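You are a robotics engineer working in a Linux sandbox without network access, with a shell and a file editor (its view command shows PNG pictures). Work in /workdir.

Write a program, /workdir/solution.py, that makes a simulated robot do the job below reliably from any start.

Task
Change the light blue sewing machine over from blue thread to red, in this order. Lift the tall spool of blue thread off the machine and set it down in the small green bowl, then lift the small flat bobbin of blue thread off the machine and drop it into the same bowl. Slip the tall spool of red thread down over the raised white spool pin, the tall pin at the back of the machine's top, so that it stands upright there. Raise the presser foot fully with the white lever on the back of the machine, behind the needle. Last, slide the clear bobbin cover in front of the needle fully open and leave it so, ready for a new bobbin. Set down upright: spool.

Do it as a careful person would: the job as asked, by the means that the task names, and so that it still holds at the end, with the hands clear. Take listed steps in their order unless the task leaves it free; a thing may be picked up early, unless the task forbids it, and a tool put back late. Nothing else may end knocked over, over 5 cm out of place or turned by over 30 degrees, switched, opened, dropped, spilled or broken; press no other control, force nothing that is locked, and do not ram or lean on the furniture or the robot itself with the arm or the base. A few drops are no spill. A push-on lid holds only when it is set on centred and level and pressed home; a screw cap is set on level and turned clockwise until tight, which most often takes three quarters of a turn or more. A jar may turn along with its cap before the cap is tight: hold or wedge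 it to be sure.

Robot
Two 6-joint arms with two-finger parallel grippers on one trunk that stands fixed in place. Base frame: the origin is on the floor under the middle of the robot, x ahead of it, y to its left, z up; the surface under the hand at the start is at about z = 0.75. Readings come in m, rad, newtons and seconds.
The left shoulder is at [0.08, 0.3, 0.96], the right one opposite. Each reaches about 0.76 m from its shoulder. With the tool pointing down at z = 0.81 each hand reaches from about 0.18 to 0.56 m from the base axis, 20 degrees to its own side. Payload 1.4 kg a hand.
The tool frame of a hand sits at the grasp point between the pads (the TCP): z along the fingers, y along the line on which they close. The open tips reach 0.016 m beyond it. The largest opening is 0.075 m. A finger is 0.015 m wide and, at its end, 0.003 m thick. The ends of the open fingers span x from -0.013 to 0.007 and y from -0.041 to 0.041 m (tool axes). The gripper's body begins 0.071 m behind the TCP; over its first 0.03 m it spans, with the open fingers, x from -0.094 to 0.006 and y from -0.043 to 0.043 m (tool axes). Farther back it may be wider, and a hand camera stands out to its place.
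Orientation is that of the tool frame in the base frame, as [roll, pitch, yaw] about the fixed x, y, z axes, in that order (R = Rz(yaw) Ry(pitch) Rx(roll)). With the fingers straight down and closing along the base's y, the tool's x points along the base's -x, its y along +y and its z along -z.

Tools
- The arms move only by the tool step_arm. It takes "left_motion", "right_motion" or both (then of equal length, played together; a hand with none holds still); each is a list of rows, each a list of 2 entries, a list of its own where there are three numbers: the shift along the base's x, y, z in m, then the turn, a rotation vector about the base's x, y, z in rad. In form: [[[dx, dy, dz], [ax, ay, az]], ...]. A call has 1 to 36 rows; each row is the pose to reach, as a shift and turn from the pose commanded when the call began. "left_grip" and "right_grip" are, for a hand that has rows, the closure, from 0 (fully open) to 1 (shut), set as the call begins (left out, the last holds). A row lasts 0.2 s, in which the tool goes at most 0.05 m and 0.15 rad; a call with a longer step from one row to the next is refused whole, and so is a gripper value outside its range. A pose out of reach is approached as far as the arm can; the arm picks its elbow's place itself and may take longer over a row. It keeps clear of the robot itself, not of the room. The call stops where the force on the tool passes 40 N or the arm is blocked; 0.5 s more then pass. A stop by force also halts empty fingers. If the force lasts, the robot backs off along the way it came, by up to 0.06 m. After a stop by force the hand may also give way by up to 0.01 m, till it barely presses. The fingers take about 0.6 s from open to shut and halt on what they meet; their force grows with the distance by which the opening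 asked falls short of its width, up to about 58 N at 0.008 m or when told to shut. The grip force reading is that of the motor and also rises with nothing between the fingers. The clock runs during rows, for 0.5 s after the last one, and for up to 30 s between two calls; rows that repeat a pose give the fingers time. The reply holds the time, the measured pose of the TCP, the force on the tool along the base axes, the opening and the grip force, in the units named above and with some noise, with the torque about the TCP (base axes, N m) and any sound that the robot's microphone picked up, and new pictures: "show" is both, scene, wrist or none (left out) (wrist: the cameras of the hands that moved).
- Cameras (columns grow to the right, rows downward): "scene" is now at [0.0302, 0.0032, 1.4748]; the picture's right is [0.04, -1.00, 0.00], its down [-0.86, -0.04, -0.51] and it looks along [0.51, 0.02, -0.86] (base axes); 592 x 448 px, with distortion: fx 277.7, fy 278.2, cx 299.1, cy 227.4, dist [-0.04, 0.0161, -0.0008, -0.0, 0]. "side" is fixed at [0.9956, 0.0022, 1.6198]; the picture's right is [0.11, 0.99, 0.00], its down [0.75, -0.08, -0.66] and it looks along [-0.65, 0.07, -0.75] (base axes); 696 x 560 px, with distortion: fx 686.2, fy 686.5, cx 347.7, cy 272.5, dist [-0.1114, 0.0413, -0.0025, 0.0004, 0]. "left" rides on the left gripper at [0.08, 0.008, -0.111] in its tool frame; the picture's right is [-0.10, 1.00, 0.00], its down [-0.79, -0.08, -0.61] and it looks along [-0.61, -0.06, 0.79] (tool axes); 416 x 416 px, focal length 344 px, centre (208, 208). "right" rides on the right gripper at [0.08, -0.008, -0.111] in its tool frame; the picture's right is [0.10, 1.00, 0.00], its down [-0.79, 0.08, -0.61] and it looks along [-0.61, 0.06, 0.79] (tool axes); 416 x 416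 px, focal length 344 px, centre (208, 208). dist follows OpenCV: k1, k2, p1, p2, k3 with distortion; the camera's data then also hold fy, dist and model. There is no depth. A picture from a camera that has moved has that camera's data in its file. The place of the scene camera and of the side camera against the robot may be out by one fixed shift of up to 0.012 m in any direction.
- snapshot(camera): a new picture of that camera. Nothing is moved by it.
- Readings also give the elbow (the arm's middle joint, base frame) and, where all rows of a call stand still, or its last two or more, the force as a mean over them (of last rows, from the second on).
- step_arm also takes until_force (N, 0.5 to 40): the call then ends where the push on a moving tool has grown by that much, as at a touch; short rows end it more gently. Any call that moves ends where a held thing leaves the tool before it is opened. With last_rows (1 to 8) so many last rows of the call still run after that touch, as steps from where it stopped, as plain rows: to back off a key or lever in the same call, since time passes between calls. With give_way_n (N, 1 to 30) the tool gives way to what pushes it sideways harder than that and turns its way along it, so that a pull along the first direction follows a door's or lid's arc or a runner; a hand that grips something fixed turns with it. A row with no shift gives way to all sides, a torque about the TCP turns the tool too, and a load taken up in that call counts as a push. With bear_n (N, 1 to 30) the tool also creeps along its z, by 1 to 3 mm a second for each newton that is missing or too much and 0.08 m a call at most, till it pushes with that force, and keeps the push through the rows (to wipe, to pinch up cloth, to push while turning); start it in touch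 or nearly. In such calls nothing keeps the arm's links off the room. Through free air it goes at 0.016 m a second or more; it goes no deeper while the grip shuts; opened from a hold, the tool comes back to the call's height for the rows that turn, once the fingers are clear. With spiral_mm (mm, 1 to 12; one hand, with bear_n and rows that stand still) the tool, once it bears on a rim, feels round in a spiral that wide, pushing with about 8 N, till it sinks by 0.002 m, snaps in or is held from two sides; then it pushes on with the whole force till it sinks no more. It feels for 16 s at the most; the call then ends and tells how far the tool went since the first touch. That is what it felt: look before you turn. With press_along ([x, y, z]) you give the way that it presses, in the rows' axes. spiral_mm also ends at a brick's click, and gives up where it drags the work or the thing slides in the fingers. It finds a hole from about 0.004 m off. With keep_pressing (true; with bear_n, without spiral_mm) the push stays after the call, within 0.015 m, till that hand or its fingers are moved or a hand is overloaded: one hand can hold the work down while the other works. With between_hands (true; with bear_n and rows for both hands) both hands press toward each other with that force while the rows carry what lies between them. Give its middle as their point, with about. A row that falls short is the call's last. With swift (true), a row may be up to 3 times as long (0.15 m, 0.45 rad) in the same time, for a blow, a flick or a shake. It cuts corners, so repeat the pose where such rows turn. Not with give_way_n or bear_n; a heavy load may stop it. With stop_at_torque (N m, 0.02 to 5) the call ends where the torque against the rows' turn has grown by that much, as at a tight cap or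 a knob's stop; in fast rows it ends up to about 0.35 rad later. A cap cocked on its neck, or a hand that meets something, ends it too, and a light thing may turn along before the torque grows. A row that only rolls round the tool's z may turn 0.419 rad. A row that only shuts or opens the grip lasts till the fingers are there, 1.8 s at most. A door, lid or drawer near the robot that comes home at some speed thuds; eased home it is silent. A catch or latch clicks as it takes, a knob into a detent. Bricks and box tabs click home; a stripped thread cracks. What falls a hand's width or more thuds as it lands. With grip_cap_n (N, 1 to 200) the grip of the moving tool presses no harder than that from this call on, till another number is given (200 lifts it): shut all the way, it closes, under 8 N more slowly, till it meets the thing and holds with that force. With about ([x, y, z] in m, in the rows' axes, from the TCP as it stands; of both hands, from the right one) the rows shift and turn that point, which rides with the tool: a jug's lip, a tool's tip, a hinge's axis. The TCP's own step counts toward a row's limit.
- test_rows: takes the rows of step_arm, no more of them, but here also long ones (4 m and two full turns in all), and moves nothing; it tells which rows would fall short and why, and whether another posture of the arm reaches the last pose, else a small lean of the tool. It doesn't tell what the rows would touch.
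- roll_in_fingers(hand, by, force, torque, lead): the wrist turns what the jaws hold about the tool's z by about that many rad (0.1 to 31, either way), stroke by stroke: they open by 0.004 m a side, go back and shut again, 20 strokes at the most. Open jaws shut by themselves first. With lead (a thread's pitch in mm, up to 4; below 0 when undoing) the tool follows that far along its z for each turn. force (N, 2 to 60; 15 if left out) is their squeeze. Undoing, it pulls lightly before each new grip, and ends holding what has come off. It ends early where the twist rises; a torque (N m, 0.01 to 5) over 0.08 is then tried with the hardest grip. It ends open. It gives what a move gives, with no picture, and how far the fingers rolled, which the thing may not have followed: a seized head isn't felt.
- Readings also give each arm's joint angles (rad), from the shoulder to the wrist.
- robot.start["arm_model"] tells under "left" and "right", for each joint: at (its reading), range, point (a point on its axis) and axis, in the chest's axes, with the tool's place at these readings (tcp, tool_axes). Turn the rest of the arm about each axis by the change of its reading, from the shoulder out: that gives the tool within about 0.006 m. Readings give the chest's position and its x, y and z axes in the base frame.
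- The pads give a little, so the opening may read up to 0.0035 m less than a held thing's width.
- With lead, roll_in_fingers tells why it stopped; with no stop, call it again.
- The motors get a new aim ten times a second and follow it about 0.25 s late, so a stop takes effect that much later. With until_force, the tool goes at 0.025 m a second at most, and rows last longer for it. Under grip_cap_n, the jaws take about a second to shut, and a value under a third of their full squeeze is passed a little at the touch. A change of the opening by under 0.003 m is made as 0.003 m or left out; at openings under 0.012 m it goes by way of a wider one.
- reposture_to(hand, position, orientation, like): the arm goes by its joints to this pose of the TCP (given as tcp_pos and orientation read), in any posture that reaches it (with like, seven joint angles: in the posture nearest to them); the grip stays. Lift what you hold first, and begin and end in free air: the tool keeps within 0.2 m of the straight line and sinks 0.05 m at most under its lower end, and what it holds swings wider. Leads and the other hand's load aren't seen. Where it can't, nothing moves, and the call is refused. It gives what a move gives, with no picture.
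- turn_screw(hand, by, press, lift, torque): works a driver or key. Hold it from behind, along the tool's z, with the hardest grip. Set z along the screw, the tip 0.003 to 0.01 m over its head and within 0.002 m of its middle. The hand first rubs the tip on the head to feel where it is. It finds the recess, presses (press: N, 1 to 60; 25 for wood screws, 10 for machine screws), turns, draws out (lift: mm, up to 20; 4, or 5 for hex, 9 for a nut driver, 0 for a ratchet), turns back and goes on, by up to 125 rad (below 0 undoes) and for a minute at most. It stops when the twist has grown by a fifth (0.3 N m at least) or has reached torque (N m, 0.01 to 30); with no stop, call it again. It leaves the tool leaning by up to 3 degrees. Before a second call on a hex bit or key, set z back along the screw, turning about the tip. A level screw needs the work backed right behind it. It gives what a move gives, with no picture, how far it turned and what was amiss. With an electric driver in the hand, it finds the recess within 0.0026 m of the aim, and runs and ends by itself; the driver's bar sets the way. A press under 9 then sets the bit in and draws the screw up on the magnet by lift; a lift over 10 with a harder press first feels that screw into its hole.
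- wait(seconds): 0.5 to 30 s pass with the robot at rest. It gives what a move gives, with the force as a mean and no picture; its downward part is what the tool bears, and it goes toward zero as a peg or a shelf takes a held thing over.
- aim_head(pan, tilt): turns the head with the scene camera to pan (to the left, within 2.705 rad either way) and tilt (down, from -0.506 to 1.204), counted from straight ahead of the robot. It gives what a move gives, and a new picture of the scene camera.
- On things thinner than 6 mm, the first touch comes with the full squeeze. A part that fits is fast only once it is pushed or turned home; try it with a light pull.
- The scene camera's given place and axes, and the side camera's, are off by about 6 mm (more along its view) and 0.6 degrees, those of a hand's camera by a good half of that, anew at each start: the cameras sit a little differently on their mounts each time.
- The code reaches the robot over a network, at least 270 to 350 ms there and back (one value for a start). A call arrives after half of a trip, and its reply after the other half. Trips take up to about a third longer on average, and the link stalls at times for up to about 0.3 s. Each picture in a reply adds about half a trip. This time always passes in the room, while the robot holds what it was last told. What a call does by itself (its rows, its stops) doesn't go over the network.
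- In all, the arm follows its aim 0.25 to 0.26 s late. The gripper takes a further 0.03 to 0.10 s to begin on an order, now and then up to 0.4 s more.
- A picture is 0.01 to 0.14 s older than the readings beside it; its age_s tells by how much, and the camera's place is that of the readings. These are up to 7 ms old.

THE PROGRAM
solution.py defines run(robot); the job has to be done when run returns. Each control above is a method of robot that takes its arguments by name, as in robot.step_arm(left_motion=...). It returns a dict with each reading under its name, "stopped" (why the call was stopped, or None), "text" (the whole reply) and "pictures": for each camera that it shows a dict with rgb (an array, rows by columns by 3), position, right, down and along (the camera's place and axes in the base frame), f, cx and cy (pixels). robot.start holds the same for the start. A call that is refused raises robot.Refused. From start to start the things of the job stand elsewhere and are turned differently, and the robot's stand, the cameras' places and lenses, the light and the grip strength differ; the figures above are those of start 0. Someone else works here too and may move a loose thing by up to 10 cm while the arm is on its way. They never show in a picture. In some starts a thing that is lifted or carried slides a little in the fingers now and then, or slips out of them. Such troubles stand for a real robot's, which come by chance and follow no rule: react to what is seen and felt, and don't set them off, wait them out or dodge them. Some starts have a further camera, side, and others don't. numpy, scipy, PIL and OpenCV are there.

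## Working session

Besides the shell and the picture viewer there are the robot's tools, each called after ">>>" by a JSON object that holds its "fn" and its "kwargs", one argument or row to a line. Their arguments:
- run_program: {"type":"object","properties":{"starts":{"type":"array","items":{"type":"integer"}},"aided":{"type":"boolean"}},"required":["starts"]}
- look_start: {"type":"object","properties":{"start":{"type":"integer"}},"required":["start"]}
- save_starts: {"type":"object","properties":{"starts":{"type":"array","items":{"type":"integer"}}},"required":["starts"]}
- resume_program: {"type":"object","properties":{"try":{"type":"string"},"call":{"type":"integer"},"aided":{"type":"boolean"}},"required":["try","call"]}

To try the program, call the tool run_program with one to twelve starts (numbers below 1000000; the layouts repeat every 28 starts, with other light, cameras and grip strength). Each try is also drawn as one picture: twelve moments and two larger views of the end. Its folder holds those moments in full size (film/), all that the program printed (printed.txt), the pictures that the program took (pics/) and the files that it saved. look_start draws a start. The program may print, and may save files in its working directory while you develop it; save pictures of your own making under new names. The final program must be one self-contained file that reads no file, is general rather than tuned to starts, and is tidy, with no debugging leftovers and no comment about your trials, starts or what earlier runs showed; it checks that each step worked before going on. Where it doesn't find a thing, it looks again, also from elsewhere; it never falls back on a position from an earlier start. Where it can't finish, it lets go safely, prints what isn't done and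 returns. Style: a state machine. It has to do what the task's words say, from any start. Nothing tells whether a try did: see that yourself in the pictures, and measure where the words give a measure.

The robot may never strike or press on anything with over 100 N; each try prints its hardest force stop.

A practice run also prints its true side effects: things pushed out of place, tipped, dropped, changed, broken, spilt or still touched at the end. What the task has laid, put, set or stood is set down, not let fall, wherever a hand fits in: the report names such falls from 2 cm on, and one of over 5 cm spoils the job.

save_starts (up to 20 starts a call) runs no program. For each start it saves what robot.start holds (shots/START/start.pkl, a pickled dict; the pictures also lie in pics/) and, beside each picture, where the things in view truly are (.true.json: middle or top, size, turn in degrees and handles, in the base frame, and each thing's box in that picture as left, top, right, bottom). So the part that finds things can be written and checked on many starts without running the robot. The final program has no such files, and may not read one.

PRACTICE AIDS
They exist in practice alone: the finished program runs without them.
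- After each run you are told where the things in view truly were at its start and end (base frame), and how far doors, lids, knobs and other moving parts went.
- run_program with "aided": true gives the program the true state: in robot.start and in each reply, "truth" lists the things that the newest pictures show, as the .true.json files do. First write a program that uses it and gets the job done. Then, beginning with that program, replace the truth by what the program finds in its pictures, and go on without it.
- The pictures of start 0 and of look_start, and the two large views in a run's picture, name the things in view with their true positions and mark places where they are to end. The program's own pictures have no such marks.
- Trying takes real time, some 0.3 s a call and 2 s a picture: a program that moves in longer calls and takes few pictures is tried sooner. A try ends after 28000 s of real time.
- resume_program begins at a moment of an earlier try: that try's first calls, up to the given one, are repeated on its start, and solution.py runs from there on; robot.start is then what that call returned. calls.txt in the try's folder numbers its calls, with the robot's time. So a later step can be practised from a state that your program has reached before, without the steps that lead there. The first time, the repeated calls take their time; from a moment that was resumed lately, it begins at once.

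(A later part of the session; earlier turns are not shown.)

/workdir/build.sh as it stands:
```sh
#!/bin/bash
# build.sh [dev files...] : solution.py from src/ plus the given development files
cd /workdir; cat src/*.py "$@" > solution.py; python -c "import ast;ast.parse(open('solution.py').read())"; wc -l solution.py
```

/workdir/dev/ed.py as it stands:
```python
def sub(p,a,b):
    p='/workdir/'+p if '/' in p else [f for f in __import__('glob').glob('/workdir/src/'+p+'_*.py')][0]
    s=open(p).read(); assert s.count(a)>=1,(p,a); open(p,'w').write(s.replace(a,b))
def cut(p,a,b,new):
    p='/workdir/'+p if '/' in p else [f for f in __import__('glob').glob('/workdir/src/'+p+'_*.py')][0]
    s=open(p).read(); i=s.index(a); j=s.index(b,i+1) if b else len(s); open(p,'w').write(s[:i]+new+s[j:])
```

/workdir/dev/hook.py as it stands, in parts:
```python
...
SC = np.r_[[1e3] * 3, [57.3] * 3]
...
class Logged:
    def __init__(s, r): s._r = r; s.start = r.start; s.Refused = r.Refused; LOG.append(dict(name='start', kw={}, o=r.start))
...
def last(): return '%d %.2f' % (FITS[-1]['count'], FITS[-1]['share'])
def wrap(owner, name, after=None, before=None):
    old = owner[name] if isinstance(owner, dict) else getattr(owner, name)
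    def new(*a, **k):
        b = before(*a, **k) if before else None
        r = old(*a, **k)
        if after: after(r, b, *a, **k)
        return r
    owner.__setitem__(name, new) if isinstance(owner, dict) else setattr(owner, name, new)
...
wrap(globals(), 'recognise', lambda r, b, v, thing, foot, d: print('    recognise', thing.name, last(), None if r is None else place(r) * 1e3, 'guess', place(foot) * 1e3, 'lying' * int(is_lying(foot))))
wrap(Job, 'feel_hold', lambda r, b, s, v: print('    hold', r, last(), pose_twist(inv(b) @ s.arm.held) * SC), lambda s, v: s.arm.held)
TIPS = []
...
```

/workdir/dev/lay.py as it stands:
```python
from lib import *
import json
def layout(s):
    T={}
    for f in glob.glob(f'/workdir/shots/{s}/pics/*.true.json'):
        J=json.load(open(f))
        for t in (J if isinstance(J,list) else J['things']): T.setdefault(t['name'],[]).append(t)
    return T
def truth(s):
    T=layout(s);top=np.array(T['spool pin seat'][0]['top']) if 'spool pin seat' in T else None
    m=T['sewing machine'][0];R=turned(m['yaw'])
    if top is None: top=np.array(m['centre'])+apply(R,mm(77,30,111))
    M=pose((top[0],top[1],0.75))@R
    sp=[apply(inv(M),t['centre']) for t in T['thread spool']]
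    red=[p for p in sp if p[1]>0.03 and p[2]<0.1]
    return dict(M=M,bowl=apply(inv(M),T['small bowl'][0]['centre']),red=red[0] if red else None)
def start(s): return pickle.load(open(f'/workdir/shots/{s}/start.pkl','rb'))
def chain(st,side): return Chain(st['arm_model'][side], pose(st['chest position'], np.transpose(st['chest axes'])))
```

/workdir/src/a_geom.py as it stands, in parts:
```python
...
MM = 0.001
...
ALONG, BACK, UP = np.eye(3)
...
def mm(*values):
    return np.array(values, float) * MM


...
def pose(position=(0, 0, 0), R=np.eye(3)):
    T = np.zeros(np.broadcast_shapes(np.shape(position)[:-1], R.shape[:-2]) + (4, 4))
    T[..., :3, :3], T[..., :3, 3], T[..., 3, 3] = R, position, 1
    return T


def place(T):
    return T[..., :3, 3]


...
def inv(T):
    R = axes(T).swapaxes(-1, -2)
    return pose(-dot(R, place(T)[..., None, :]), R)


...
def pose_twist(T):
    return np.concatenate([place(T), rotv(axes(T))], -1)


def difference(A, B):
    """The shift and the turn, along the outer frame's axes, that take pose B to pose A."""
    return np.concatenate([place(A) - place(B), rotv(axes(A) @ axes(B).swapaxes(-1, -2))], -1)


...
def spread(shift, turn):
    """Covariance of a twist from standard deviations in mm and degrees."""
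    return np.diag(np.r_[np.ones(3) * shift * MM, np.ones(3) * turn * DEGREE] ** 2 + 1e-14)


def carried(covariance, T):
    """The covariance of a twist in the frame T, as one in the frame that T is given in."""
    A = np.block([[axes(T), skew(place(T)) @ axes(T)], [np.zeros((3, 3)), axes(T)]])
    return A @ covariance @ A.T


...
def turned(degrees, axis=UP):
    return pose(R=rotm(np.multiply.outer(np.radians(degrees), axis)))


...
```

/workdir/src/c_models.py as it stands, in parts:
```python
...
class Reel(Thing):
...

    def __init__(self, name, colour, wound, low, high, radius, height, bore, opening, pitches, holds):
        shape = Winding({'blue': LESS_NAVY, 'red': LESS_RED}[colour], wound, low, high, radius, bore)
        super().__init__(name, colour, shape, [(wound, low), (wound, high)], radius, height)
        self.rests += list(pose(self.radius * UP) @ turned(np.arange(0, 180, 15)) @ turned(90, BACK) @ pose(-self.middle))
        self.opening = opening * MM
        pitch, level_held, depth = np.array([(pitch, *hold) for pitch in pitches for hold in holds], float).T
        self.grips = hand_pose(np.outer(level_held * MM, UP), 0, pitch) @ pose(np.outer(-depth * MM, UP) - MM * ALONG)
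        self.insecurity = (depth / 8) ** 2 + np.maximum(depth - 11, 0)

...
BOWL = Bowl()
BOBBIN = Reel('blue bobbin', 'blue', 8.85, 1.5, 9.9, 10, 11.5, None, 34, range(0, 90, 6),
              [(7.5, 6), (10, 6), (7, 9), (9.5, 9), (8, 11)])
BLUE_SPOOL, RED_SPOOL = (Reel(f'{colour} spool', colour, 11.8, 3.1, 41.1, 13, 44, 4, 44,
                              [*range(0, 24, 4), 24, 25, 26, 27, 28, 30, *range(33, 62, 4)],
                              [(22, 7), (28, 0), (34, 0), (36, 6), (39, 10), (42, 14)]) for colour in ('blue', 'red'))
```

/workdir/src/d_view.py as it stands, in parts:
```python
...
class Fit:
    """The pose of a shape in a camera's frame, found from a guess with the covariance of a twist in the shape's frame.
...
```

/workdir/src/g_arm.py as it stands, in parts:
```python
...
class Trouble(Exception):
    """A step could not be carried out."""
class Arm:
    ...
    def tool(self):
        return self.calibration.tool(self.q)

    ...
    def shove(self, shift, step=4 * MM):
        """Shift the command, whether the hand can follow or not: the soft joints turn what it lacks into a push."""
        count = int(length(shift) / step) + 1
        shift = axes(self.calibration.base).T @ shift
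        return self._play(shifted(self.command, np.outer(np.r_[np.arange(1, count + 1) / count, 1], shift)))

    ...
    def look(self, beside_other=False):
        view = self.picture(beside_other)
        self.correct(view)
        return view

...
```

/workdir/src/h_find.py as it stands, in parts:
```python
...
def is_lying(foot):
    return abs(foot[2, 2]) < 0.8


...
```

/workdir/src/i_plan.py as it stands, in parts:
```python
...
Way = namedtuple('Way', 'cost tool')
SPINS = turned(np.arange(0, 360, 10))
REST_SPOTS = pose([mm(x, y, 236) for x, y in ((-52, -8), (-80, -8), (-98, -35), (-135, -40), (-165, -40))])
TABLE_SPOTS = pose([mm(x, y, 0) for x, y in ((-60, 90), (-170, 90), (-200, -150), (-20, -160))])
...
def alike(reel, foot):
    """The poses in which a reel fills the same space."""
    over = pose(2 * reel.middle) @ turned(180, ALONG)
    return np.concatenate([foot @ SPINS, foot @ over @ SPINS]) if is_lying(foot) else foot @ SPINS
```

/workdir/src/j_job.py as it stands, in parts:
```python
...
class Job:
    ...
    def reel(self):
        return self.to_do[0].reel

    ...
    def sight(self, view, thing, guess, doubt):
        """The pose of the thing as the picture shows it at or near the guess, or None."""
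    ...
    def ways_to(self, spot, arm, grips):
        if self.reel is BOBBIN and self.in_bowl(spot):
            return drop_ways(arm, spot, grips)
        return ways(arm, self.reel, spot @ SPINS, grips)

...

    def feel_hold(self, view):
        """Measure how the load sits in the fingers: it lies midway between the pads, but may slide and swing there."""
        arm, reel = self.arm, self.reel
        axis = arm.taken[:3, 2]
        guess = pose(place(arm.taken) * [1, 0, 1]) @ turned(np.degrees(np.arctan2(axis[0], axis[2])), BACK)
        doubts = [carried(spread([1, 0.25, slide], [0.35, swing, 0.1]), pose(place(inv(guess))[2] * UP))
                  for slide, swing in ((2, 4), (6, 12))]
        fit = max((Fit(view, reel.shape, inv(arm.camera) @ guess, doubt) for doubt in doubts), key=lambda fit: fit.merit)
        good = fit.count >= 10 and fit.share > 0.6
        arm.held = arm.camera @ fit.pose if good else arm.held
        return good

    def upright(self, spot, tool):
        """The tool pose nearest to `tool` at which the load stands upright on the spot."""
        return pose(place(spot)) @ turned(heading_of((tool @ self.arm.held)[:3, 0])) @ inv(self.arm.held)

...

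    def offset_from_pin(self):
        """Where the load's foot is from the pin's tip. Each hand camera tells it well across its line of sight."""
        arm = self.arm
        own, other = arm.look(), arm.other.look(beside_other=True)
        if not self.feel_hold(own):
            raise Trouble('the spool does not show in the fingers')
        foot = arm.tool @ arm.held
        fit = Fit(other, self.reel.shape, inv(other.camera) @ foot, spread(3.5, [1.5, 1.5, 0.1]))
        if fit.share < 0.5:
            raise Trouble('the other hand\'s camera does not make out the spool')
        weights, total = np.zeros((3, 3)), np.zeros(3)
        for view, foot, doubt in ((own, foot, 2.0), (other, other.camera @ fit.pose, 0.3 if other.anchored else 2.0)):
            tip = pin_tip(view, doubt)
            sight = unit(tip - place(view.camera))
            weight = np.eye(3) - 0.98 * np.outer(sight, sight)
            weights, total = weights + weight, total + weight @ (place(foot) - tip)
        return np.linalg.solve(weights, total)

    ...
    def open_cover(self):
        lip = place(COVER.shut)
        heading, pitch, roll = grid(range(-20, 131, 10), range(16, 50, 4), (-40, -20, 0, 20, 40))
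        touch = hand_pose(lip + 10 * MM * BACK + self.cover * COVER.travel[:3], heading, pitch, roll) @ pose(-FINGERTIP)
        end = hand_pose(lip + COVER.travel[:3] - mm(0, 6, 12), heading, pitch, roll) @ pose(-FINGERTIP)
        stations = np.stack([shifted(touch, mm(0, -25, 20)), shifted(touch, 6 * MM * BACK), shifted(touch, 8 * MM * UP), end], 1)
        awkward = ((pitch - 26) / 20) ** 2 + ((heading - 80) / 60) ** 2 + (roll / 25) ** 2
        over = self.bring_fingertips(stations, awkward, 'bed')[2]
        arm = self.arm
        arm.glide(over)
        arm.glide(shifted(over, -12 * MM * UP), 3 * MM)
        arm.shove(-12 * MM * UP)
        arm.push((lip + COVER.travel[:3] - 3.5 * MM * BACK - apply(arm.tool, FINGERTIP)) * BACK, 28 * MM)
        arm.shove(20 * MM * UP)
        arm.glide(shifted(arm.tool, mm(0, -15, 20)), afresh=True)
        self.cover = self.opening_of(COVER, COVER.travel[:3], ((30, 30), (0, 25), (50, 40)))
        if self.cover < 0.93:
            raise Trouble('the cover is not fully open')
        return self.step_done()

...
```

```bash
cd /workdir/dev && cat > /tmp/t.py <<'EOF'
from ed import *
cut('j',"    def feel_hold","    def upright",'''    def feel_hold(self, view):
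        """Measure how the load sits in the fingers: it lies midway between the pads, but may have slid down there."""
        arm = self.arm
        axis = arm.taken[:3, 2]
        guess = pose(place(arm.taken) * [1, 0, 1]) @ turned(np.degrees(np.arctan2(axis[0], axis[2])), BACK)
        fit = Fit(view, self.reel.shape, inv(arm.camera) @ guess, spread([1, 0.25, 5], [0.35, 0.4, 0.1]))
        if fit.count >= 10 and fit.share > 0.5:
            arm.held = arm.camera @ fit.pose

''')
cut('j',"    def offset_from_pin","        weights, total = np.zeros",'''    def watch_hold(self, view):
        """The load's pose as the other hand's camera shows it. Only from there does a swing in the fingers show well."""
        arm = self.arm
        foot = arm.tool @ arm.held
        fit = Fit(view, self.reel.shape, inv(view.camera) @ foot, carried(spread(3, [0.5, 5, 0.1]), pose(self.reel.middle)))
        if fit.share < 0.5:
            raise Trouble("the other hand's camera does not make out the spool")
        swing = np.degrees(difference(view.camera @ fit.pose, foot)[3:] @ arm.tool[:3, 1])
        if abs(swing) > 2:
            arm.taken, arm.held = turned(swing, BACK) @ [arm.taken, arm.held]
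        return view.camera @ fit.pose

    def offset_from_pin(self):
        """Where the load's foot is from the pin's tip. Each hand camera tells it well across its line of sight."""
        arm = self.arm
        own, other = arm.look(), arm.other.look(beside_other=True)
        self.feel_hold(own)
        watched = self.watch_hold(other)
''')
sub('j',"((own, foot, 2.0), (other, other.camera @ fit.pose, 0.3 if other.anchored else 2.0))","((own, arm.tool @ arm.held, 2.0), (other, watched, 0.3 if other.anchored else 2.0))")
sub('j',"arm.shove(20 * MM * UP)","arm.shove(mm(0, -10, 20))")
sub('j',"self.cover < 0.93","self.cover < 0.96")
sub('i',"SPINS = turned(np.arange(0, 360, 10))\n","")
sub('i',"np.concatenate([foot @ SPINS, foot @ over @ SPINS]) if is_lying(foot) else foot @ SPINS","np.concatenate([foot @ reel.spins, foot @ over @ reel.spins]) if is_lying(foot) else foot @ reel.spins")
sub('j',"spot @ SPINS","spot @ self.reel.spins")
sub('c',"""    def __init__(self, name, colour, wound, low, high, radius, height, bore, opening, pitches, holds):""","""    def __init__(self, name, colour, wound, low, high, radius, height, bore, opening, spin, pitches, holds):""")
sub('c',"        self.opening = opening * MM\n","        self.opening, self.spins = opening * MM, turned(np.arange(0, 360, spin))\n")
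sub('c',"None, 34, range(0, 90, 6)","None, 34, 5, range(0, 90, 6)")
sub('c',"13, 44, 4, 44,\n","13, 44, 4, 44, 10,\n")
sub('dev/hook.py',"wrap(Job, 'feel_hold', lambda r, b, s, v: print('    hold', r, last(), pose_twist(inv(b) @ s.arm.held) * SC), lambda s, v: s.arm.held)",
"wrap(Job, 'feel_hold', lambda r, b, s, v: print('    hold', last(), pose_twist(inv(s.arm.taken) @ s.arm.held) * SC))\nwrap(Job, 'watch_hold', lambda r, b, s, v: print('    watch', last(), pose_twist(inv(s.arm.tool @ b) @ r) * SC), lambda s, v: s.arm.held)")
EOF
python < /tmp/t.py; cd ..; ./build.sh dev/hook.py; cd dev; (timeout 560 python fake.py 0,1,2,3,4,5,6,7,8,9,10,11,12,13 0 > /tmp/f1.txt &  timeout 560 python fake.py 14,15,16,17,18,19,20,21,22,23,24,25,26,27 0 > /tmp/f2.txt; wait); cat /tmp/f1.txt /tmp/f2.txt
```

```text
2025 solution.py
0 0.0 L direct 2.1(2.1) h-20 p33 g2 6s | R direct 4.8(4.8) h45 p6 g3 5s | L direct 2.0(2.0) h-30 p33 g2 3s
1 0.0 R direct 6.8(6.8) h40 p25 g4 2s | R direct 4.9(4.9) h45 p6 g3 3s | L via4 3.3(inf) h-20 p37 g2 28s
2 0.0 R direct 6.0(6.0) h40 p25 g4 2s | R direct 4.8(4.8) h45 p6 g3 2s | L via4 3.5(inf) h-20 p33 g2 26s
3 0.0 R direct 3.8(3.8) h20 p30 g3 3s | R direct 4.9(4.9) h40 p18 g1 4s | L via4 5.1(inf) h-50 p30 g3 35s
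4 0.0 L direct 2.0(2.0) h-30 p41 g2 6s | L direct 8.2(8.2) h-45 p18 g4 33s | L direct 1.8(1.8) h-40 p37 g2 4s
5 0.0 R direct 3.7(3.7) h20 p30 g3 3s | R direct 4.8(4.8) h40 p18 g1 2s | L via4 3.8(inf) h-20 p33 g2 29s
6 0.0 R direct 4.5(4.5) h20 p30 g4 4s | R direct 4.8(4.8) h40 p18 g1 4s | L via4 3.8(inf) h-30 p33 g2 32s
7 0.0 L direct 5.9(5.9) h-30 p25 g4 3s | R direct 4.9(4.9) h45 p6 g3 3s | L via2 3.1(12.1) h-10 p37 g2 26s
8 0.0 R direct 6.2(6.2) h30 p26 g4 4s | R direct 4.8(4.8) h45 p6 g3 3s | L via4 3.3(inf) h-20 p37 g2 26s
9 0.0 R direct 6.5(6.5) h40 p25 g4 4s | R direct 4.9(4.9) h45 p6 g3 3s | L via2 5.7(inf) h-50 p28 g4 26s
10 0.0 R direct 5.7(5.7) h40 p25 g4 4s | R direct 4.9(4.9) h45 p6 g3 4s | L via4 3.5(inf) h-20 p33 g2 19s
11 0.0 R direct 4.0(4.0) h20 p30 g3 3s | R direct 4.9(4.9) h40 p18 g1 3s | L via4 4.4(inf) h-20 p33 g2 28s
12 0.0 L direct 6.7(6.7) h-30 p25 g4 4s | R direct 4.9(4.9) h45 p6 g3 3s | L via2 3.1(12.4) h-10 p37 g2 28s
13 0.0 L direct 4.9(4.9) h-30 p25 g4 4s | R direct 4.8(4.8) h45 p6 g3 3s | L via2 3.0(8.9) h-10 p33 g2 30s
14 0.0 L via4 3.4(inf) h-20 p4 g2 27s | R direct 5.1(5.1) h45 p6 g3 2s | L via4 4.2(inf) h-10 p33 g2 23s
15 0.0 R direct 5.6(5.6) h40 p25 g4 2s | R direct 4.8(4.8) h45 p6 g3 2s | L via4 3.3(inf) h-20 p37 g2 29s
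16 0.0 R direct 3.7(3.7) h20 p30 g3 3s | R direct 4.8(4.8) h40 p18 g1 4s | L via4 4.2(inf) h-20 p33 g2 28s
17 0.0 L direct 5.4(5.4) h-30 p25 g4 3s | R direct 4.8(4.8) h45 p6 g3 5s | L via2 3.3(10.7) h-30 p33 g2 27s
18 0.0 R direct 5.1(5.1) h30 p26 g4 3s | R direct 4.8(4.8) h45 p6 g3 2s | L via4 3.2(inf) h-20 p37 g2 28s
19 0.0 L via4 3.4(inf) h-20 p4 g2 29s | R direct 4.9(4.9) h45 p-0 g3 3s | L via2 6.5(inf) h-10 p28 g4 24s
20 0.0 L via4 3.6(inf) h-30 p-0 g2 26s | R direct 5.0(5.0) h45 p-0 g3 2s | L via4 8.3(inf) h-20 p28 g4 19s
21 0.0 R direct 3.7(3.7) h20 p30 g3 3s | R direct 4.8(4.8) h40 p18 g1 3s | L via4 3.7(inf) h-20 p33 g2 32s
22 0.0 R direct 6.3(6.3) h30 p27 g4 5s | R direct 4.8(4.8) h45 p6 g3 3s | L via4 3.5(inf) h-30 p33 g2 25s
23 0.0 L via4 3.5(inf) h-30 p-0 g2 25s | R direct 4.9(4.9) h45 p-0 g3 3s | L via4 5.6(inf) h-20 p30 g3 21s
24 0.0 L direct 6.4(6.4) h-30 p25 g4 3s | R direct 4.8(4.8) h45 p6 g3 3s | L via2 3.1(12.3) h-20 p37 g2 33s
25 0.0 R direct 3.7(3.7) h20 p30 g3 3s | R direct 4.8(4.8) h40 p18 g1 4s | L via4 3.7(inf) h-20 p33 g2 24s
26 0.0 R direct 3.7(3.7) h20 p30 g3 3s | R direct 4.8(4.8) h40 p18 g1 3s | L via4 3.5(inf) h-20 p33 g2 24s
```

>>> {"fn": "run_program", "kwargs": {
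  "starts": [60,116,84,89,90,91,92,93,94,95,96,98],
  "aided": true
}}

```text
start 60: the program ran to its end; ended at 592 s after 239 calls; force stops 0; side effects: spool pin was changed; picture: runs/033_start60/film.png
truly, at the start (base frame, m): thread spool middle [0.554, 0.436, 1.008], turned 45.0 degrees; small bowl middle [0.439, 0.103, 0.773], turned -45.0 degrees; wound bobbin middle [0.584, 0.434, 0.996], turned 45.0 degrees; thread spool middle [0.494, 0.574, 0.772], turned 68.0 degrees; spool pin seat top [0.554, 0.436, 0.986], turned 45.0 degrees; presser foot lever middle [0.419, 0.361, 0.885], turned to -0.0 degrees (shut 0.0, open 55.0); bobbin cover middle [0.491, 0.291, 0.816], slid to 0.0 (shut 0.0, open 0.034); presser foot middle [0.451, 0.327, 0.843], slid to -0.0 (shut 0.0, open 0.008); tension dial middle [0.51, 0.292, 0.954], turned to 80.0 degrees (shut 0.0, open 160.0); sewing machine middle [0.521, 0.36, 0.875], turned 45.0 degrees; stitch dial middle [0.561, 0.321, 0.947], turned to 40.0 degrees (shut 0.0, open 280.0); accessory drawer middle [0.566, 0.375, 0.767], slid to 0.0 (shut 0.0, open 0.06); wound bobbin middle [0.612, 0.216, 0.756], turned 45.0 degrees; reverse lever middle [0.614, 0.384, 0.851], slid to -0.0 (shut 0.0, open 0.012); winder spindle middle [0.584, 0.434, 0.995], turned to -0.0 degrees (shut 0.0, open 360.0); power switch middle [0.639, 0.44, 0.853], slid to -0.0 (shut 0.0, open 0.01)
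truly, at the end (base frame, m): thread spool middle [0.442, 0.101, 0.779], turned 45.0 degrees; small bowl middle [0.439, 0.103, 0.773], turned -45.0 degrees; wound bobbin middle [0.425, 0.118, 0.765], turned 4.0 degrees; thread spool middle [0.554, 0.438, 1.008], turned 95.0 degrees; spool pin seat top [0.554, 0.436, 0.986], turned 45.0 degrees; presser foot lever middle [0.418, 0.361, 0.913], turned to 55.0 degrees (shut 0.0, open 55.0); bobbin cover middle [0.491, 0.291, 0.816], slid to 0.0 (shut 0.0, open 0.034); needle bar middle [0.462, 0.319, 0.873], slid to 0.0003 (shut 0.0, open 0.022); presser foot middle [0.451, 0.327, 0.851], slid to 0.0078 (shut 0.0, open 0.008); tension dial middle [0.51, 0.292, 0.954], turned to 80.0 degrees (shut 0.0, open 160.0); sewing machine middle [0.521, 0.36, 0.875], turned 45.0 degrees; stitch dial middle [0.561, 0.321, 0.947], turned to 40.0 degrees (shut 0.0, open 280.0); spool pin middle [0.554, 0.436, 1.0], slid to 0.0226 (shut 0.0, open 0.032); winder spindle middle [0.584, 0.434, 0.995], turned to -0.7 degrees (shut 0.0, open 360.0); accessory drawer middle [0.566, 0.375, 0.767], slid to 0.0 (shut 0.0, open 0.06); reverse lever middle [0.614, 0.384, 0.851], slid to -0.0 (shut 0.0, open 0.012)
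truly, parts that move: presser foot lever turns from 0 (shut) to 55 (open) degrees: -0 at the start, -0 to 55 on the way, 55 at the end; bobbin cover slides from 0 (shut) to 34 (open) mm: 0 at the start, 0 to 0 on the way, 0 at the end; presser foot slides from 0 (shut) to 8 (open) mm: -0 at the start, -0 to 7.8 on the way, 7.8 at the end; tension dial turns from 0 (shut) to 160 (open) degrees: 80 at the start, 80 to 80 on the way, 80 at the end; stitch dial turns from 0 (shut) to 280 (open) degrees: 40 at the start, 40 to 40 on the way, 40 at the end; accessory drawer slides from 0 (shut) to 60 (open) mm: 0 at the start, 0 to 0 on the way, 0 at the end; reverse lever slides from 0 (shut) to 12 (open) mm: -0 at the start, -0 to -0 on the way, -0 at the end; winder spindle turns from 0 (shut) to 360 (open) degrees: -0 at the start, -0.7 to -0 on the way, -0.7 at the end
AIM_AT_PIN: the spool does not come to rest over the pin
OPEN_COVER: no hand gets there
OPEN_COVER: no hand gets there
OPEN_COVER: no hand gets there
OPEN_COVER: no hand gets there
OPEN_COVER: no hand gets there
OPEN_COVER: no hand gets there
OPEN_COVER: no hand gets there
DEV STOP

start 116: the program ran to its end; ended at 367 s after 134 calls; force stops 0; side effects: none; picture: runs/033_start116/film.png
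truly, at the start (base frame, m): thread spool middle [0.554, 0.436, 1.008], turned 45.0 degrees; small bowl middle [0.439, 0.103, 0.773], turned -45.0 degrees; wound bobbin middle [0.584, 0.434, 0.996], turned 45.0 degrees; thread spool middle [0.494, 0.574, 0.772], turned 68.0 degrees; spool pin seat top [0.554, 0.436, 0.986], turned 45.0 degrees; presser foot lever middle [0.419, 0.361, 0.885], turned to -0.0 degrees (shut 0.0, open 55.0); bobbin cover middle [0.491, 0.291, 0.816], slid to 0.0 (shut 0.0, open 0.034); presser foot middle [0.451, 0.327, 0.843], slid to -0.0 (shut 0.0, open 0.008); needle bar middle [0.462, 0.319, 0.873], slid to 0.0003 (shut 0.0, open 0.022); tension dial middle [0.51, 0.292, 0.954], turned to 80.0 degrees (shut 0.0, open 160.0); sewing machine middle [0.521, 0.36, 0.875], turned 45.0 degrees; stitch dial middle [0.561, 0.321, 0.947], turned to 40.0 degrees (shut 0.0, open 280.0); accessory drawer middle [0.566, 0.375, 0.767], slid to 0.0 (shut 0.0, open 0.06); wound bobbin middle [0.612, 0.216, 0.756], turned 45.0 degrees; reverse lever middle [0.614, 0.384, 0.851], slid to -0.0 (shut 0.0, open 0.012); power switch middle [0.639, 0.44, 0.853], slid to -0.0 (shut 0.0, open 0.01)
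truly, at the end (base frame, m): thread spool middle [0.442, 0.105, 0.779], turned 43.0 degrees; small bowl middle [0.439, 0.103, 0.773], turned -45.0 degrees; wound bobbin middle [0.421, 0.116, 0.765], turned 2.0 degrees; thread spool middle [0.554, 0.435, 1.008], turned 79.0 degrees; spool pin seat top [0.554, 0.436, 0.986], turned 45.0 degrees; presser foot lever middle [0.418, 0.361, 0.913], turned to 55.0 degrees (shut 0.0, open 55.0); bobbin cover middle [0.491, 0.291, 0.816], slid to 0.0 (shut 0.0, open 0.034); presser foot middle [0.451, 0.327, 0.851], slid to 0.0078 (shut 0.0, open 0.008); needle bar middle [0.462, 0.319, 0.873], slid to 0.0002 (shut 0.0, open 0.022); tension dial middle [0.51, 0.292, 0.954], turned to 80.0 degrees (shut 0.0, open 160.0); sewing machine middle [0.521, 0.36, 0.875], turned 45.0 degrees; stitch dial middle [0.561, 0.321, 0.947], turned to 40.0 degrees (shut 0.0, open 280.0); spool pin middle [0.554, 0.436, 1.01], slid to 0.032 (shut 0.0, open 0.032); winder spindle middle [0.584, 0.434, 0.995], turned to 1.0 degrees (shut 0.0, open 360.0); accessory drawer middle [0.566, 0.375, 0.767], slid to 0.0 (shut 0.0, open 0.06); reverse lever middle [0.614, 0.384, 0.851], slid to -0.0 (shut 0.0, open 0.012)
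truly, parts that move: presser foot lever turns from 0 (shut) to 55 (open) degrees: -0 at the start, -0 to 55 on the way, 55 at the end; bobbin cover slides from 0 (shut) to 34 (open) mm: 0 at the start, 0 to 0 on the way, 0 at the end; presser foot slides from 0 (shut) to 8 (open) mm: -0 at the start, -0 to 7.8 on the way, 7.8 at the end; needle bar slides from 0 (shut) to 22 (open) mm: 0.3 at the start, 0.2 to 0.4 on the way, 0.2 at the end; tension dial turns from 0 (shut) to 160 (open) degrees: 80 at the start, 80 to 80 on the way, 80 at the end; stitch dial turns from 0 (shut) to 280 (open) degrees: 40 at the start, 40 to 40 on the way, 40 at the end; accessory drawer slides from 0 (shut) to 60 (open) mm: 0 at the start, 0 to 0 on the way, 0 at the end; reverse lever slides from 0 (shut) to 12 (open) mm: -0 at the start, -0 to -0 on the way, -0 at the end
OPEN_COVER: no hand gets there
OPEN_COVER: no hand gets there
OPEN_COVER: no hand gets there
OPEN_COVER: no hand gets there
OPEN_COVER: no hand gets there
OPEN_COVER: no hand gets there
OPEN_COVER: no hand gets there
OPEN_COVER: no hand gets there
DEV STOP

start 84: the program ran to its end; ended at 439 s after 173 calls; force stops 0; side effects: none; picture: runs/033_start84/film.png
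truly, at the start (base frame, m): thread spool middle [0.6, 0.117, 1.008], turned 0.0 degrees; small bowl middle [0.316, -0.1, 0.773], turned 160.0 degrees; wound bobbin middle [0.62, 0.094, 0.996], turned 0.0 degrees; thread spool middle [0.625, 0.23, 0.772], turned -126.0 degrees; spool pin seat top [0.6, 0.117, 0.986], turned 0.0 degrees; presser foot lever middle [0.451, 0.159, 0.885], turned to -0.0 degrees (shut 0.0, open 55.0); bobbin cover middle [0.453, 0.059, 0.816], slid to 0.0 (shut 0.0, open 0.034); empty bobbin middle [0.495, -0.2, 0.756], turned 0.0 degrees; presser foot middle [0.45, 0.112, 0.843], slid to -0.0 (shut 0.0, open 0.008); dotted cotton patch middle [0.552, -0.336, 0.751], its own corners [[0.489, -0.424, 0.751], [0.617, -0.418, 0.751], [0.612, -0.251, 0.751], [0.485, -0.258, 0.752]], 100% lying open; sewing machine middle [0.523, 0.087, 0.875], turned 0.0 degrees; wound bobbin middle [0.485, -0.08, 0.756], turned 0.0 degrees; button middle [0.55, -0.51, 0.752], turned 160.0 degrees; stitch dial middle [0.524, 0.03, 0.947], turned to 40.0 degrees (shut 0.0, open 280.0); accessory drawer middle [0.565, 0.065, 0.767], slid to 0.0 (shut 0.0, open 0.06); thread spool middle [0.675, -0.19, 0.772], turned 0.0 degrees
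truly, at the end (base frame, m): thread spool middle [0.317, -0.103, 0.779], turned -69.0 degrees; small bowl middle [0.316, -0.1, 0.773], turned 160.0 degrees; wound bobbin middle [0.314, -0.127, 0.766], turned 46.0 degrees; thread spool middle [0.599, 0.116, 1.008], turned -92.0 degrees; spool pin seat top [0.6, 0.117, 0.986], turned 0.0 degrees; presser foot lever middle [0.451, 0.16, 0.913], turned to 54.9 degrees (shut 0.0, open 55.0); bobbin cover middle [0.453, 0.025, 0.816], slid to 0.034 (shut 0.0, open 0.034); needle bar middle [0.452, 0.099, 0.873], slid to 0.0002 (shut 0.0, open 0.022); presser foot middle [0.45, 0.112, 0.851], slid to 0.0078 (shut 0.0, open 0.008); spool pin middle [0.6, 0.117, 1.01], slid to 0.0318 (shut 0.0, open 0.032); sewing machine middle [0.523, 0.086, 0.875], turned 0.0 degrees; stitch dial middle [0.524, 0.03, 0.947], turned to 40.0 degrees (shut 0.0, open 280.0); empty bobbin middle [0.495, -0.2, 0.756], turned 0.0 degrees; winder spindle middle [0.62, 0.094, 0.995], turned to -0.2 degrees (shut 0.0, open 360.0); dotted cotton patch middle [0.552, -0.336, 0.751], its own corners [[0.489, -0.424, 0.751], [0.617, -0.418, 0.751], [0.612, -0.251, 0.751], [0.485, -0.258, 0.752]], 100% lying open; wound bobbin middle [0.485, -0.08, 0.756], turned 0.0 degrees
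truly, parts that move: presser foot lever turns from 0 (shut) to 55 (open) degrees: -0 at the start, -0 to 55 on the way, 54.9 at the end; bobbin cover slides from 0 (shut) to 34 (open) mm: 0 at the start, 0 to 34 on the way, 34 at the end; presser foot slides from 0 (shut) to 8 (open) mm: -0 at the start, -0 to 7.8 on the way, 7.8 at the end; stitch dial turns from 0 (shut) to 280 (open) degrees: 40 at the start, 40 to 40 on the way, 40 at the end; accessory drawer slides from 0 (shut) to 60 (open) mm: 0 at the start, 0 to 0 on the way, 0 at the end; winder spindle turns from 0 (shut) to 360 (open) degrees: -0 at the start, -0.2 to 0.2 on the way, -0.2 at the end; handwheel turns from 0 (shut) to 360 (open) degrees: -0 at the start, -0 to -0 on the way, -0 at the end; power switch slides from 0 (shut) to 10 (open) mm: -0 at the start, -0 to -0 on the way, -0 at the end

start 89: the program ran to its end; ended at 549 s after 199 calls; force stops 0; side effects: none; picture: runs/033_start89/film.png
truly, at the start (base frame, m): thread spool middle [0.65, -0.083, 1.008], turned 0.0 degrees; small bowl middle [0.3, -0.06, 0.773], turned -71.0 degrees; wound bobbin middle [0.67, -0.106, 0.996], turned 0.0 degrees; thread spool middle [0.686, 0.023, 0.772], turned -77.0 degrees; spool pin seat top [0.65, -0.083, 0.986], turned 0.0 degrees; presser foot lever middle [0.501, -0.041, 0.885], turned to -0.0 degrees (shut 0.0, open 55.0); bobbin cover middle [0.503, -0.141, 0.816], slid to 0.0 (shut 0.0, open 0.034); wound bobbin middle [0.535, -0.28, 0.756], turned 0.0 degrees; stitch dial middle [0.574, -0.17, 0.947], turned to 40.0 degrees (shut 0.0, open 280.0); presser foot middle [0.5, -0.088, 0.843], slid to -0.0 (shut 0.0, open 0.008); sewing machine middle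 [0.573, -0.113, 0.875], turned 0.0 degrees; dotted cotton patch middle [0.602, -0.536, 0.751], its own corners [[0.539, -0.624, 0.751], [0.667, -0.618, 0.751], [0.662, -0.451, 0.751], [0.535, -0.458, 0.752]], 100% lying open; winder spindle middle [0.67, -0.106, 0.995], turned to -0.0 degrees (shut 0.0, open 360.0); power switch middle [0.713, -0.141, 0.853], slid to -0.0 (shut 0.0, open 0.01); thread spool middle [0.725, -0.39, 0.772], turned 0.0 degrees; pedal plug middle [0.718, -0.135, 0.809], turned 90.0 degrees
truly, at the end (base frame, m): thread spool middle [0.3, -0.058, 0.779], turned 65.0 degrees; small bowl middle [0.3, -0.06, 0.773], turned -71.0 degrees; wound bobbin middle [0.298, -0.084, 0.767], turned -1.0 degrees; thread spool middle [0.65, -0.083, 1.008], turned -128.0 degrees; spool pin seat top [0.65, -0.083, 0.986], turned 0.0 degrees; presser foot lever middle [0.501, -0.04, 0.913], turned to 54.9 degrees (shut 0.0, open 55.0); bobbin cover middle [0.503, -0.175, 0.816], slid to 0.034 (shut 0.0, open 0.034); tension dial middle [0.517, -0.155, 0.954], turned to 80.0 degrees (shut 0.0, open 160.0); stitch dial middle [0.574, -0.17, 0.947], turned to 40.0 degrees (shut 0.0, open 280.0); needle bar middle [0.502, -0.101, 0.873], slid to 0.0002 (shut 0.0, open 0.022); presser foot middle [0.5, -0.088, 0.851], slid to 0.0078 (shut 0.0, open 0.008); wound bobbin middle [0.535, -0.28, 0.756], turned 0.0 degrees; sewing machine middle [0.573, -0.114, 0.875], turned 0.0 degrees; empty bobbin middle [0.545, -0.4, 0.756], turned 0.0 degrees; winder spindle middle [0.67, -0.106, 0.995], turned to 0.1 degrees (shut 0.0, open 360.0)
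truly, parts that move: presser foot lever turns from 0 (shut) to 55 (open) degrees: -0 at the start, -0 to 55 on the way, 54.9 at the end; bobbin cover slides from 0 (shut) to 34 (open) mm: 0 at the start, 0 to 34 on the way, 34 at the end; stitch dial turns from 0 (shut) to 280 (open) degrees: 40 at the start, 40 to 40 on the way, 40 at the end; presser foot slides from 0 (shut) to 8 (open) mm: -0 at the start, -0 to 7.8 on the way, 7.8 at the end; winder spindle turns from 0 (shut) to 360 (open) degrees: -0 at the start, -0 to 0.1 on the way, 0.1 at the end; power switch slides from 0 (shut) to 10 (open) mm: -0 at the start, -0 to -0 on the way, -0 at the end; handwheel turns from 0 (shut) to 360 (open) degrees: -0 at the start, -0 to -0 on the way, -0 at the end; tension dial turns from 0 (shut) to 160 (open) degrees: 80 at the start, 80 to 80 on the way, 80 at the end

start 90: the program ran to its end; ended at 536 s after 189 calls; force stops 0; side effects: none; picture: runs/033_start90/film.png
truly, at the start (base frame, m): thread spool middle [0.65, -0.083, 1.008], turned 0.0 degrees; small bowl middle [0.406, -0.252, 0.773], turned -3.0 degrees; wound bobbin middle [0.67, -0.106, 0.996], turned 0.0 degrees; thread spool middle [0.669, -0.001, 0.772], turned 4.0 degrees; spool pin seat top [0.65, -0.083, 0.986], turned 0.0 degrees; presser foot lever middle [0.501, -0.041, 0.885], turned to -0.0 degrees (shut 0.0, open 55.0); bobbin cover middle [0.503, -0.141, 0.816], slid to 0.0 (shut 0.0, open 0.034); wound bobbin middle [0.535, -0.28, 0.756], turned 0.0 degrees; empty bobbin middle [0.545, -0.4, 0.756], turned 0.0 degrees; stitch dial middle [0.574, -0.17, 0.947], turned to 40.0 degrees (shut 0.0, open 280.0); presser foot middle [0.5, -0.088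, 0.843], slid to -0.0 (shut 0.0, open 0.008); sewing machine middle [0.573, -0.113, 0.875], turned 0.0 degrees; accessory drawer middle [0.615, -0.135, 0.767], slid to 0.0 (shut 0.0, open 0.06); dotted cotton patch middle [0.602, -0.536, 0.751], its own corners [[0.539, -0.624, 0.751], [0.667, -0.618, 0.751], [0.662, -0.451, 0.751], [0.535, -0.458, 0.752]], 100% lying open; winder spindle middle [0.67, -0.106, 0.995], turned to -0.0 degrees (shut 0.0, open 360.0); power switch middle [0.713, -0.141, 0.853], slid to -0.0 (shut 0.0, open 0.01)
truly, at the end (base frame, m): thread spool middle [0.408, -0.254, 0.779], turned -72.0 degrees; small bowl middle [0.406, -0.252, 0.773], turned -3.0 degrees; wound bobbin middle [0.392, -0.272, 0.766], turned 22.0 degrees; thread spool middle [0.65, -0.084, 1.008], turned -8.0 degrees; spool pin seat top [0.65, -0.083, 0.986], turned 0.0 degrees; presser foot lever middle [0.501, -0.04, 0.913], turned to 54.9 degrees (shut 0.0, open 55.0); bobbin cover middle [0.503, -0.175, 0.816], slid to 0.034 (shut 0.0, open 0.034); tension dial middle [0.517, -0.155, 0.954], turned to 80.0 degrees (shut 0.0, open 160.0); stitch dial middle [0.574, -0.17, 0.947], turned to 40.0 degrees (shut 0.0, open 280.0); needle bar middle [0.502, -0.101, 0.873], slid to 0.0002 (shut 0.0, open 0.022); presser foot middle [0.5, -0.088, 0.851], slid to 0.0078 (shut 0.0, open 0.008); wound bobbin middle [0.535, -0.28, 0.756], turned 0.0 degrees; sewing machine middle [0.573, -0.114, 0.875], turned 0.0 degrees; empty bobbin middle [0.545, -0.4, 0.756], turned 0.0 degrees; winder spindle middle [0.67, -0.106, 0.995], turned to -3.5 degrees (shut 0.0, open 360.0)
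truly, parts that move: presser foot lever turns from 0 (shut) to 55 (open) degrees: -0 at the start, -0 to 55 on the way, 54.9 at the end; bobbin cover slides from 0 (shut) to 34 (open) mm: 0 at the start, 0 to 34 on the way, 34 at the end; stitch dial turns from 0 (shut) to 280 (open) degrees: 40 at the start, 40 to 40 on the way, 40 at the end; presser foot slides from 0 (shut) to 8 (open) mm: -0 at the start, -0 to 7.8 on the way, 7.8 at the end; accessory drawer slides from 0 (shut) to 60 (open) mm: 0 at the start, 0 to 0 on the way, 0 at the end; winder spindle turns from 0 (shut) to 360 (open) degrees: -0 at the start, -3.5 to -0 on the way, -3.5 at the end; power switch slides from 0 (shut) to 10 (open) mm: -0 at the start, -0 to -0 on the way, -0 at the end; handwheel turns from 0 (shut) to 360 (open) degrees: -0 at the start, -0 to -0 on the way, -0 at the end
GRASP: the red spool is not where it was

start 91: the program ran to its end; ended at 687 s after 236 calls; force stops 0; side effects: none; picture: runs/033_start91/film.png
truly, at the start (base frame, m): thread spool middle [0.65, 0.017, 1.008], turned 0.0 degrees; small bowl middle [0.322, -0.165, 0.773], turned 104.0 degrees; wound bobbin middle [0.67, -0.006, 0.996], turned 0.0 degrees; thread spool middle [0.677, 0.135, 0.772], turned -92.0 degrees; spool pin seat top [0.65, 0.017, 0.986], turned 0.0 degrees; presser foot lever middle [0.501, 0.059, 0.885], turned to -0.0 degrees (shut 0.0, open 55.0); bobbin cover middle [0.503, -0.041, 0.816], slid to 0.0 (shut 0.0, open 0.034); empty bobbin middle [0.545, -0.3, 0.756], turned 0.0 degrees; wound bobbin middle [0.535, -0.18, 0.756], turned 0.0 degrees; dotted cotton patch middle [0.602, -0.436, 0.751], its own corners [[0.539, -0.524,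 0.751], [0.667, -0.518, 0.751], [0.662, -0.351, 0.751], [0.535, -0.358, 0.752]], 100% lying open; stitch dial middle [0.574, -0.07, 0.947], turned to 40.0 degrees (shut 0.0, open 280.0); presser foot middle [0.5, 0.012, 0.843], slid to -0.0 (shut 0.0, open 0.008); sewing machine middle [0.573, -0.013, 0.875], turned 0.0 degrees; thread spool middle [0.725, -0.29, 0.772], turned 0.0 degrees; reverse lever middle [0.655, -0.063, 0.851], slid to -0.0 (shut 0.0, open 0.012); accessory drawer middle [0.615, -0.035, 0.767], slid to 0.0 (shut 0.0, open 0.06)
truly, at the end (base frame, m): thread spool middle [0.319, -0.16, 0.779], turned -73.0 degrees; small bowl middle [0.322, -0.165, 0.773], turned 105.0 degrees; wound bobbin middle [0.318, -0.184, 0.763], turned -44.0 degrees; thread spool middle [0.649, 0.017, 1.008], turned -92.0 degrees; spool pin seat top [0.65, 0.017, 0.986], turned 0.0 degrees; presser foot lever middle [0.501, 0.06, 0.913], turned to 54.9 degrees (shut 0.0, open 55.0); bobbin cover middle [0.503, -0.075, 0.816], slid to 0.034 (shut 0.0, open 0.034); tension dial middle [0.517, -0.055, 0.954], turned to 80.0 degrees (shut 0.0, open 160.0); stitch dial middle [0.574, -0.07, 0.947], turned to 40.0 degrees (shut 0.0, open 280.0); empty bobbin middle [0.545, -0.3, 0.756], turned 0.0 degrees; wound bobbin middle [0.535, -0.18, 0.756], turned 0.0 degrees; needle bar middle [0.502, -0.001, 0.873], slid to 0.0002 (shut 0.0, open 0.022); presser foot middle [0.5, 0.012, 0.851], slid to 0.0078 (shut 0.0, open 0.008)
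truly, parts that move: presser foot lever turns from 0 (shut) to 55 (open) degrees: -0 at the start, -0 to 55 on the way, 54.9 at the end; bobbin cover slides from 0 (shut) to 34 (open) mm: 0 at the start, 0 to 34 on the way, 34 at the end; stitch dial turns from 0 (shut) to 280 (open) degrees: 40 at the start, 40 to 40 on the way, 40 at the end; presser foot slides from 0 (shut) to 8 (open) mm: -0 at the start, -0 to 7.8 on the way, 7.8 at the end; reverse lever slides from 0 (shut) to 12 (open) mm: -0 at the start, -0 to -0 on the way, -0 at the end; accessory drawer slides from 0 (shut) to 60 (open) mm: 0 at the start, 0 to 0 on the way, 0 at the end; spool pin slides from 0 (shut) to 32 (open) mm: 32 at the start, 31.7 to 32 on the way, 31.7 at the end; winder spindle turns from 0 (shut) to 360 (open) degrees: -0 at the start, -0.2 to -0 on the way, -0.2 at the end

start 92: the program ran to its end; ended at 654 s after 240 calls; force stops 0; side effects: none; picture: runs/033_start92/film.png
truly, at the start (base frame, m): thread spool middle [0.65, -0.033, 1.008], turned 0.0 degrees; small bowl middle [0.306, -0.103, 0.773], turned 13.0 degrees; wound bobbin middle [0.67, -0.056, 0.996], turned 0.0 degrees; thread spool middle [0.691, 0.116, 0.772], turned -77.0 degrees; spool pin seat top [0.65, -0.033, 0.986], turned 0.0 degrees; presser foot lever middle [0.501, 0.009, 0.885], turned to -0.0 degrees (shut 0.0, open 55.0); bobbin cover middle [0.503, -0.091, 0.816], slid to 0.0 (shut 0.0, open 0.034); empty bobbin middle [0.545, -0.35, 0.756], turned 0.0 degrees; wound bobbin middle [0.535, -0.23, 0.756], turned 0.0 degrees; tension dial middle [0.517, -0.104, 0.954], turned to 80.0 degrees (shut 0.0, open 160.0); stitch dial middle [0.574, -0.12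, 0.947], turned to 40.0 degrees (shut 0.0, open 280.0); presser foot middle [0.5, -0.038, 0.843], slid to -0.0 (shut 0.0, open 0.008); dotted cotton patch middle [0.602, -0.486, 0.751], its own corners [[0.539, -0.574, 0.751], [0.667, -0.568, 0.751], [0.662, -0.401, 0.751], [0.535, -0.408, 0.752]], 100% lying open; sewing machine middle [0.573, -0.063, 0.875], turned 0.0 degrees; reverse lever middle [0.655, -0.113, 0.851], slid to -0.0 (shut 0.0, open 0.012); accessory drawer middle [0.615, -0.085, 0.767], slid to 0.0 (shut 0.0, open 0.06)
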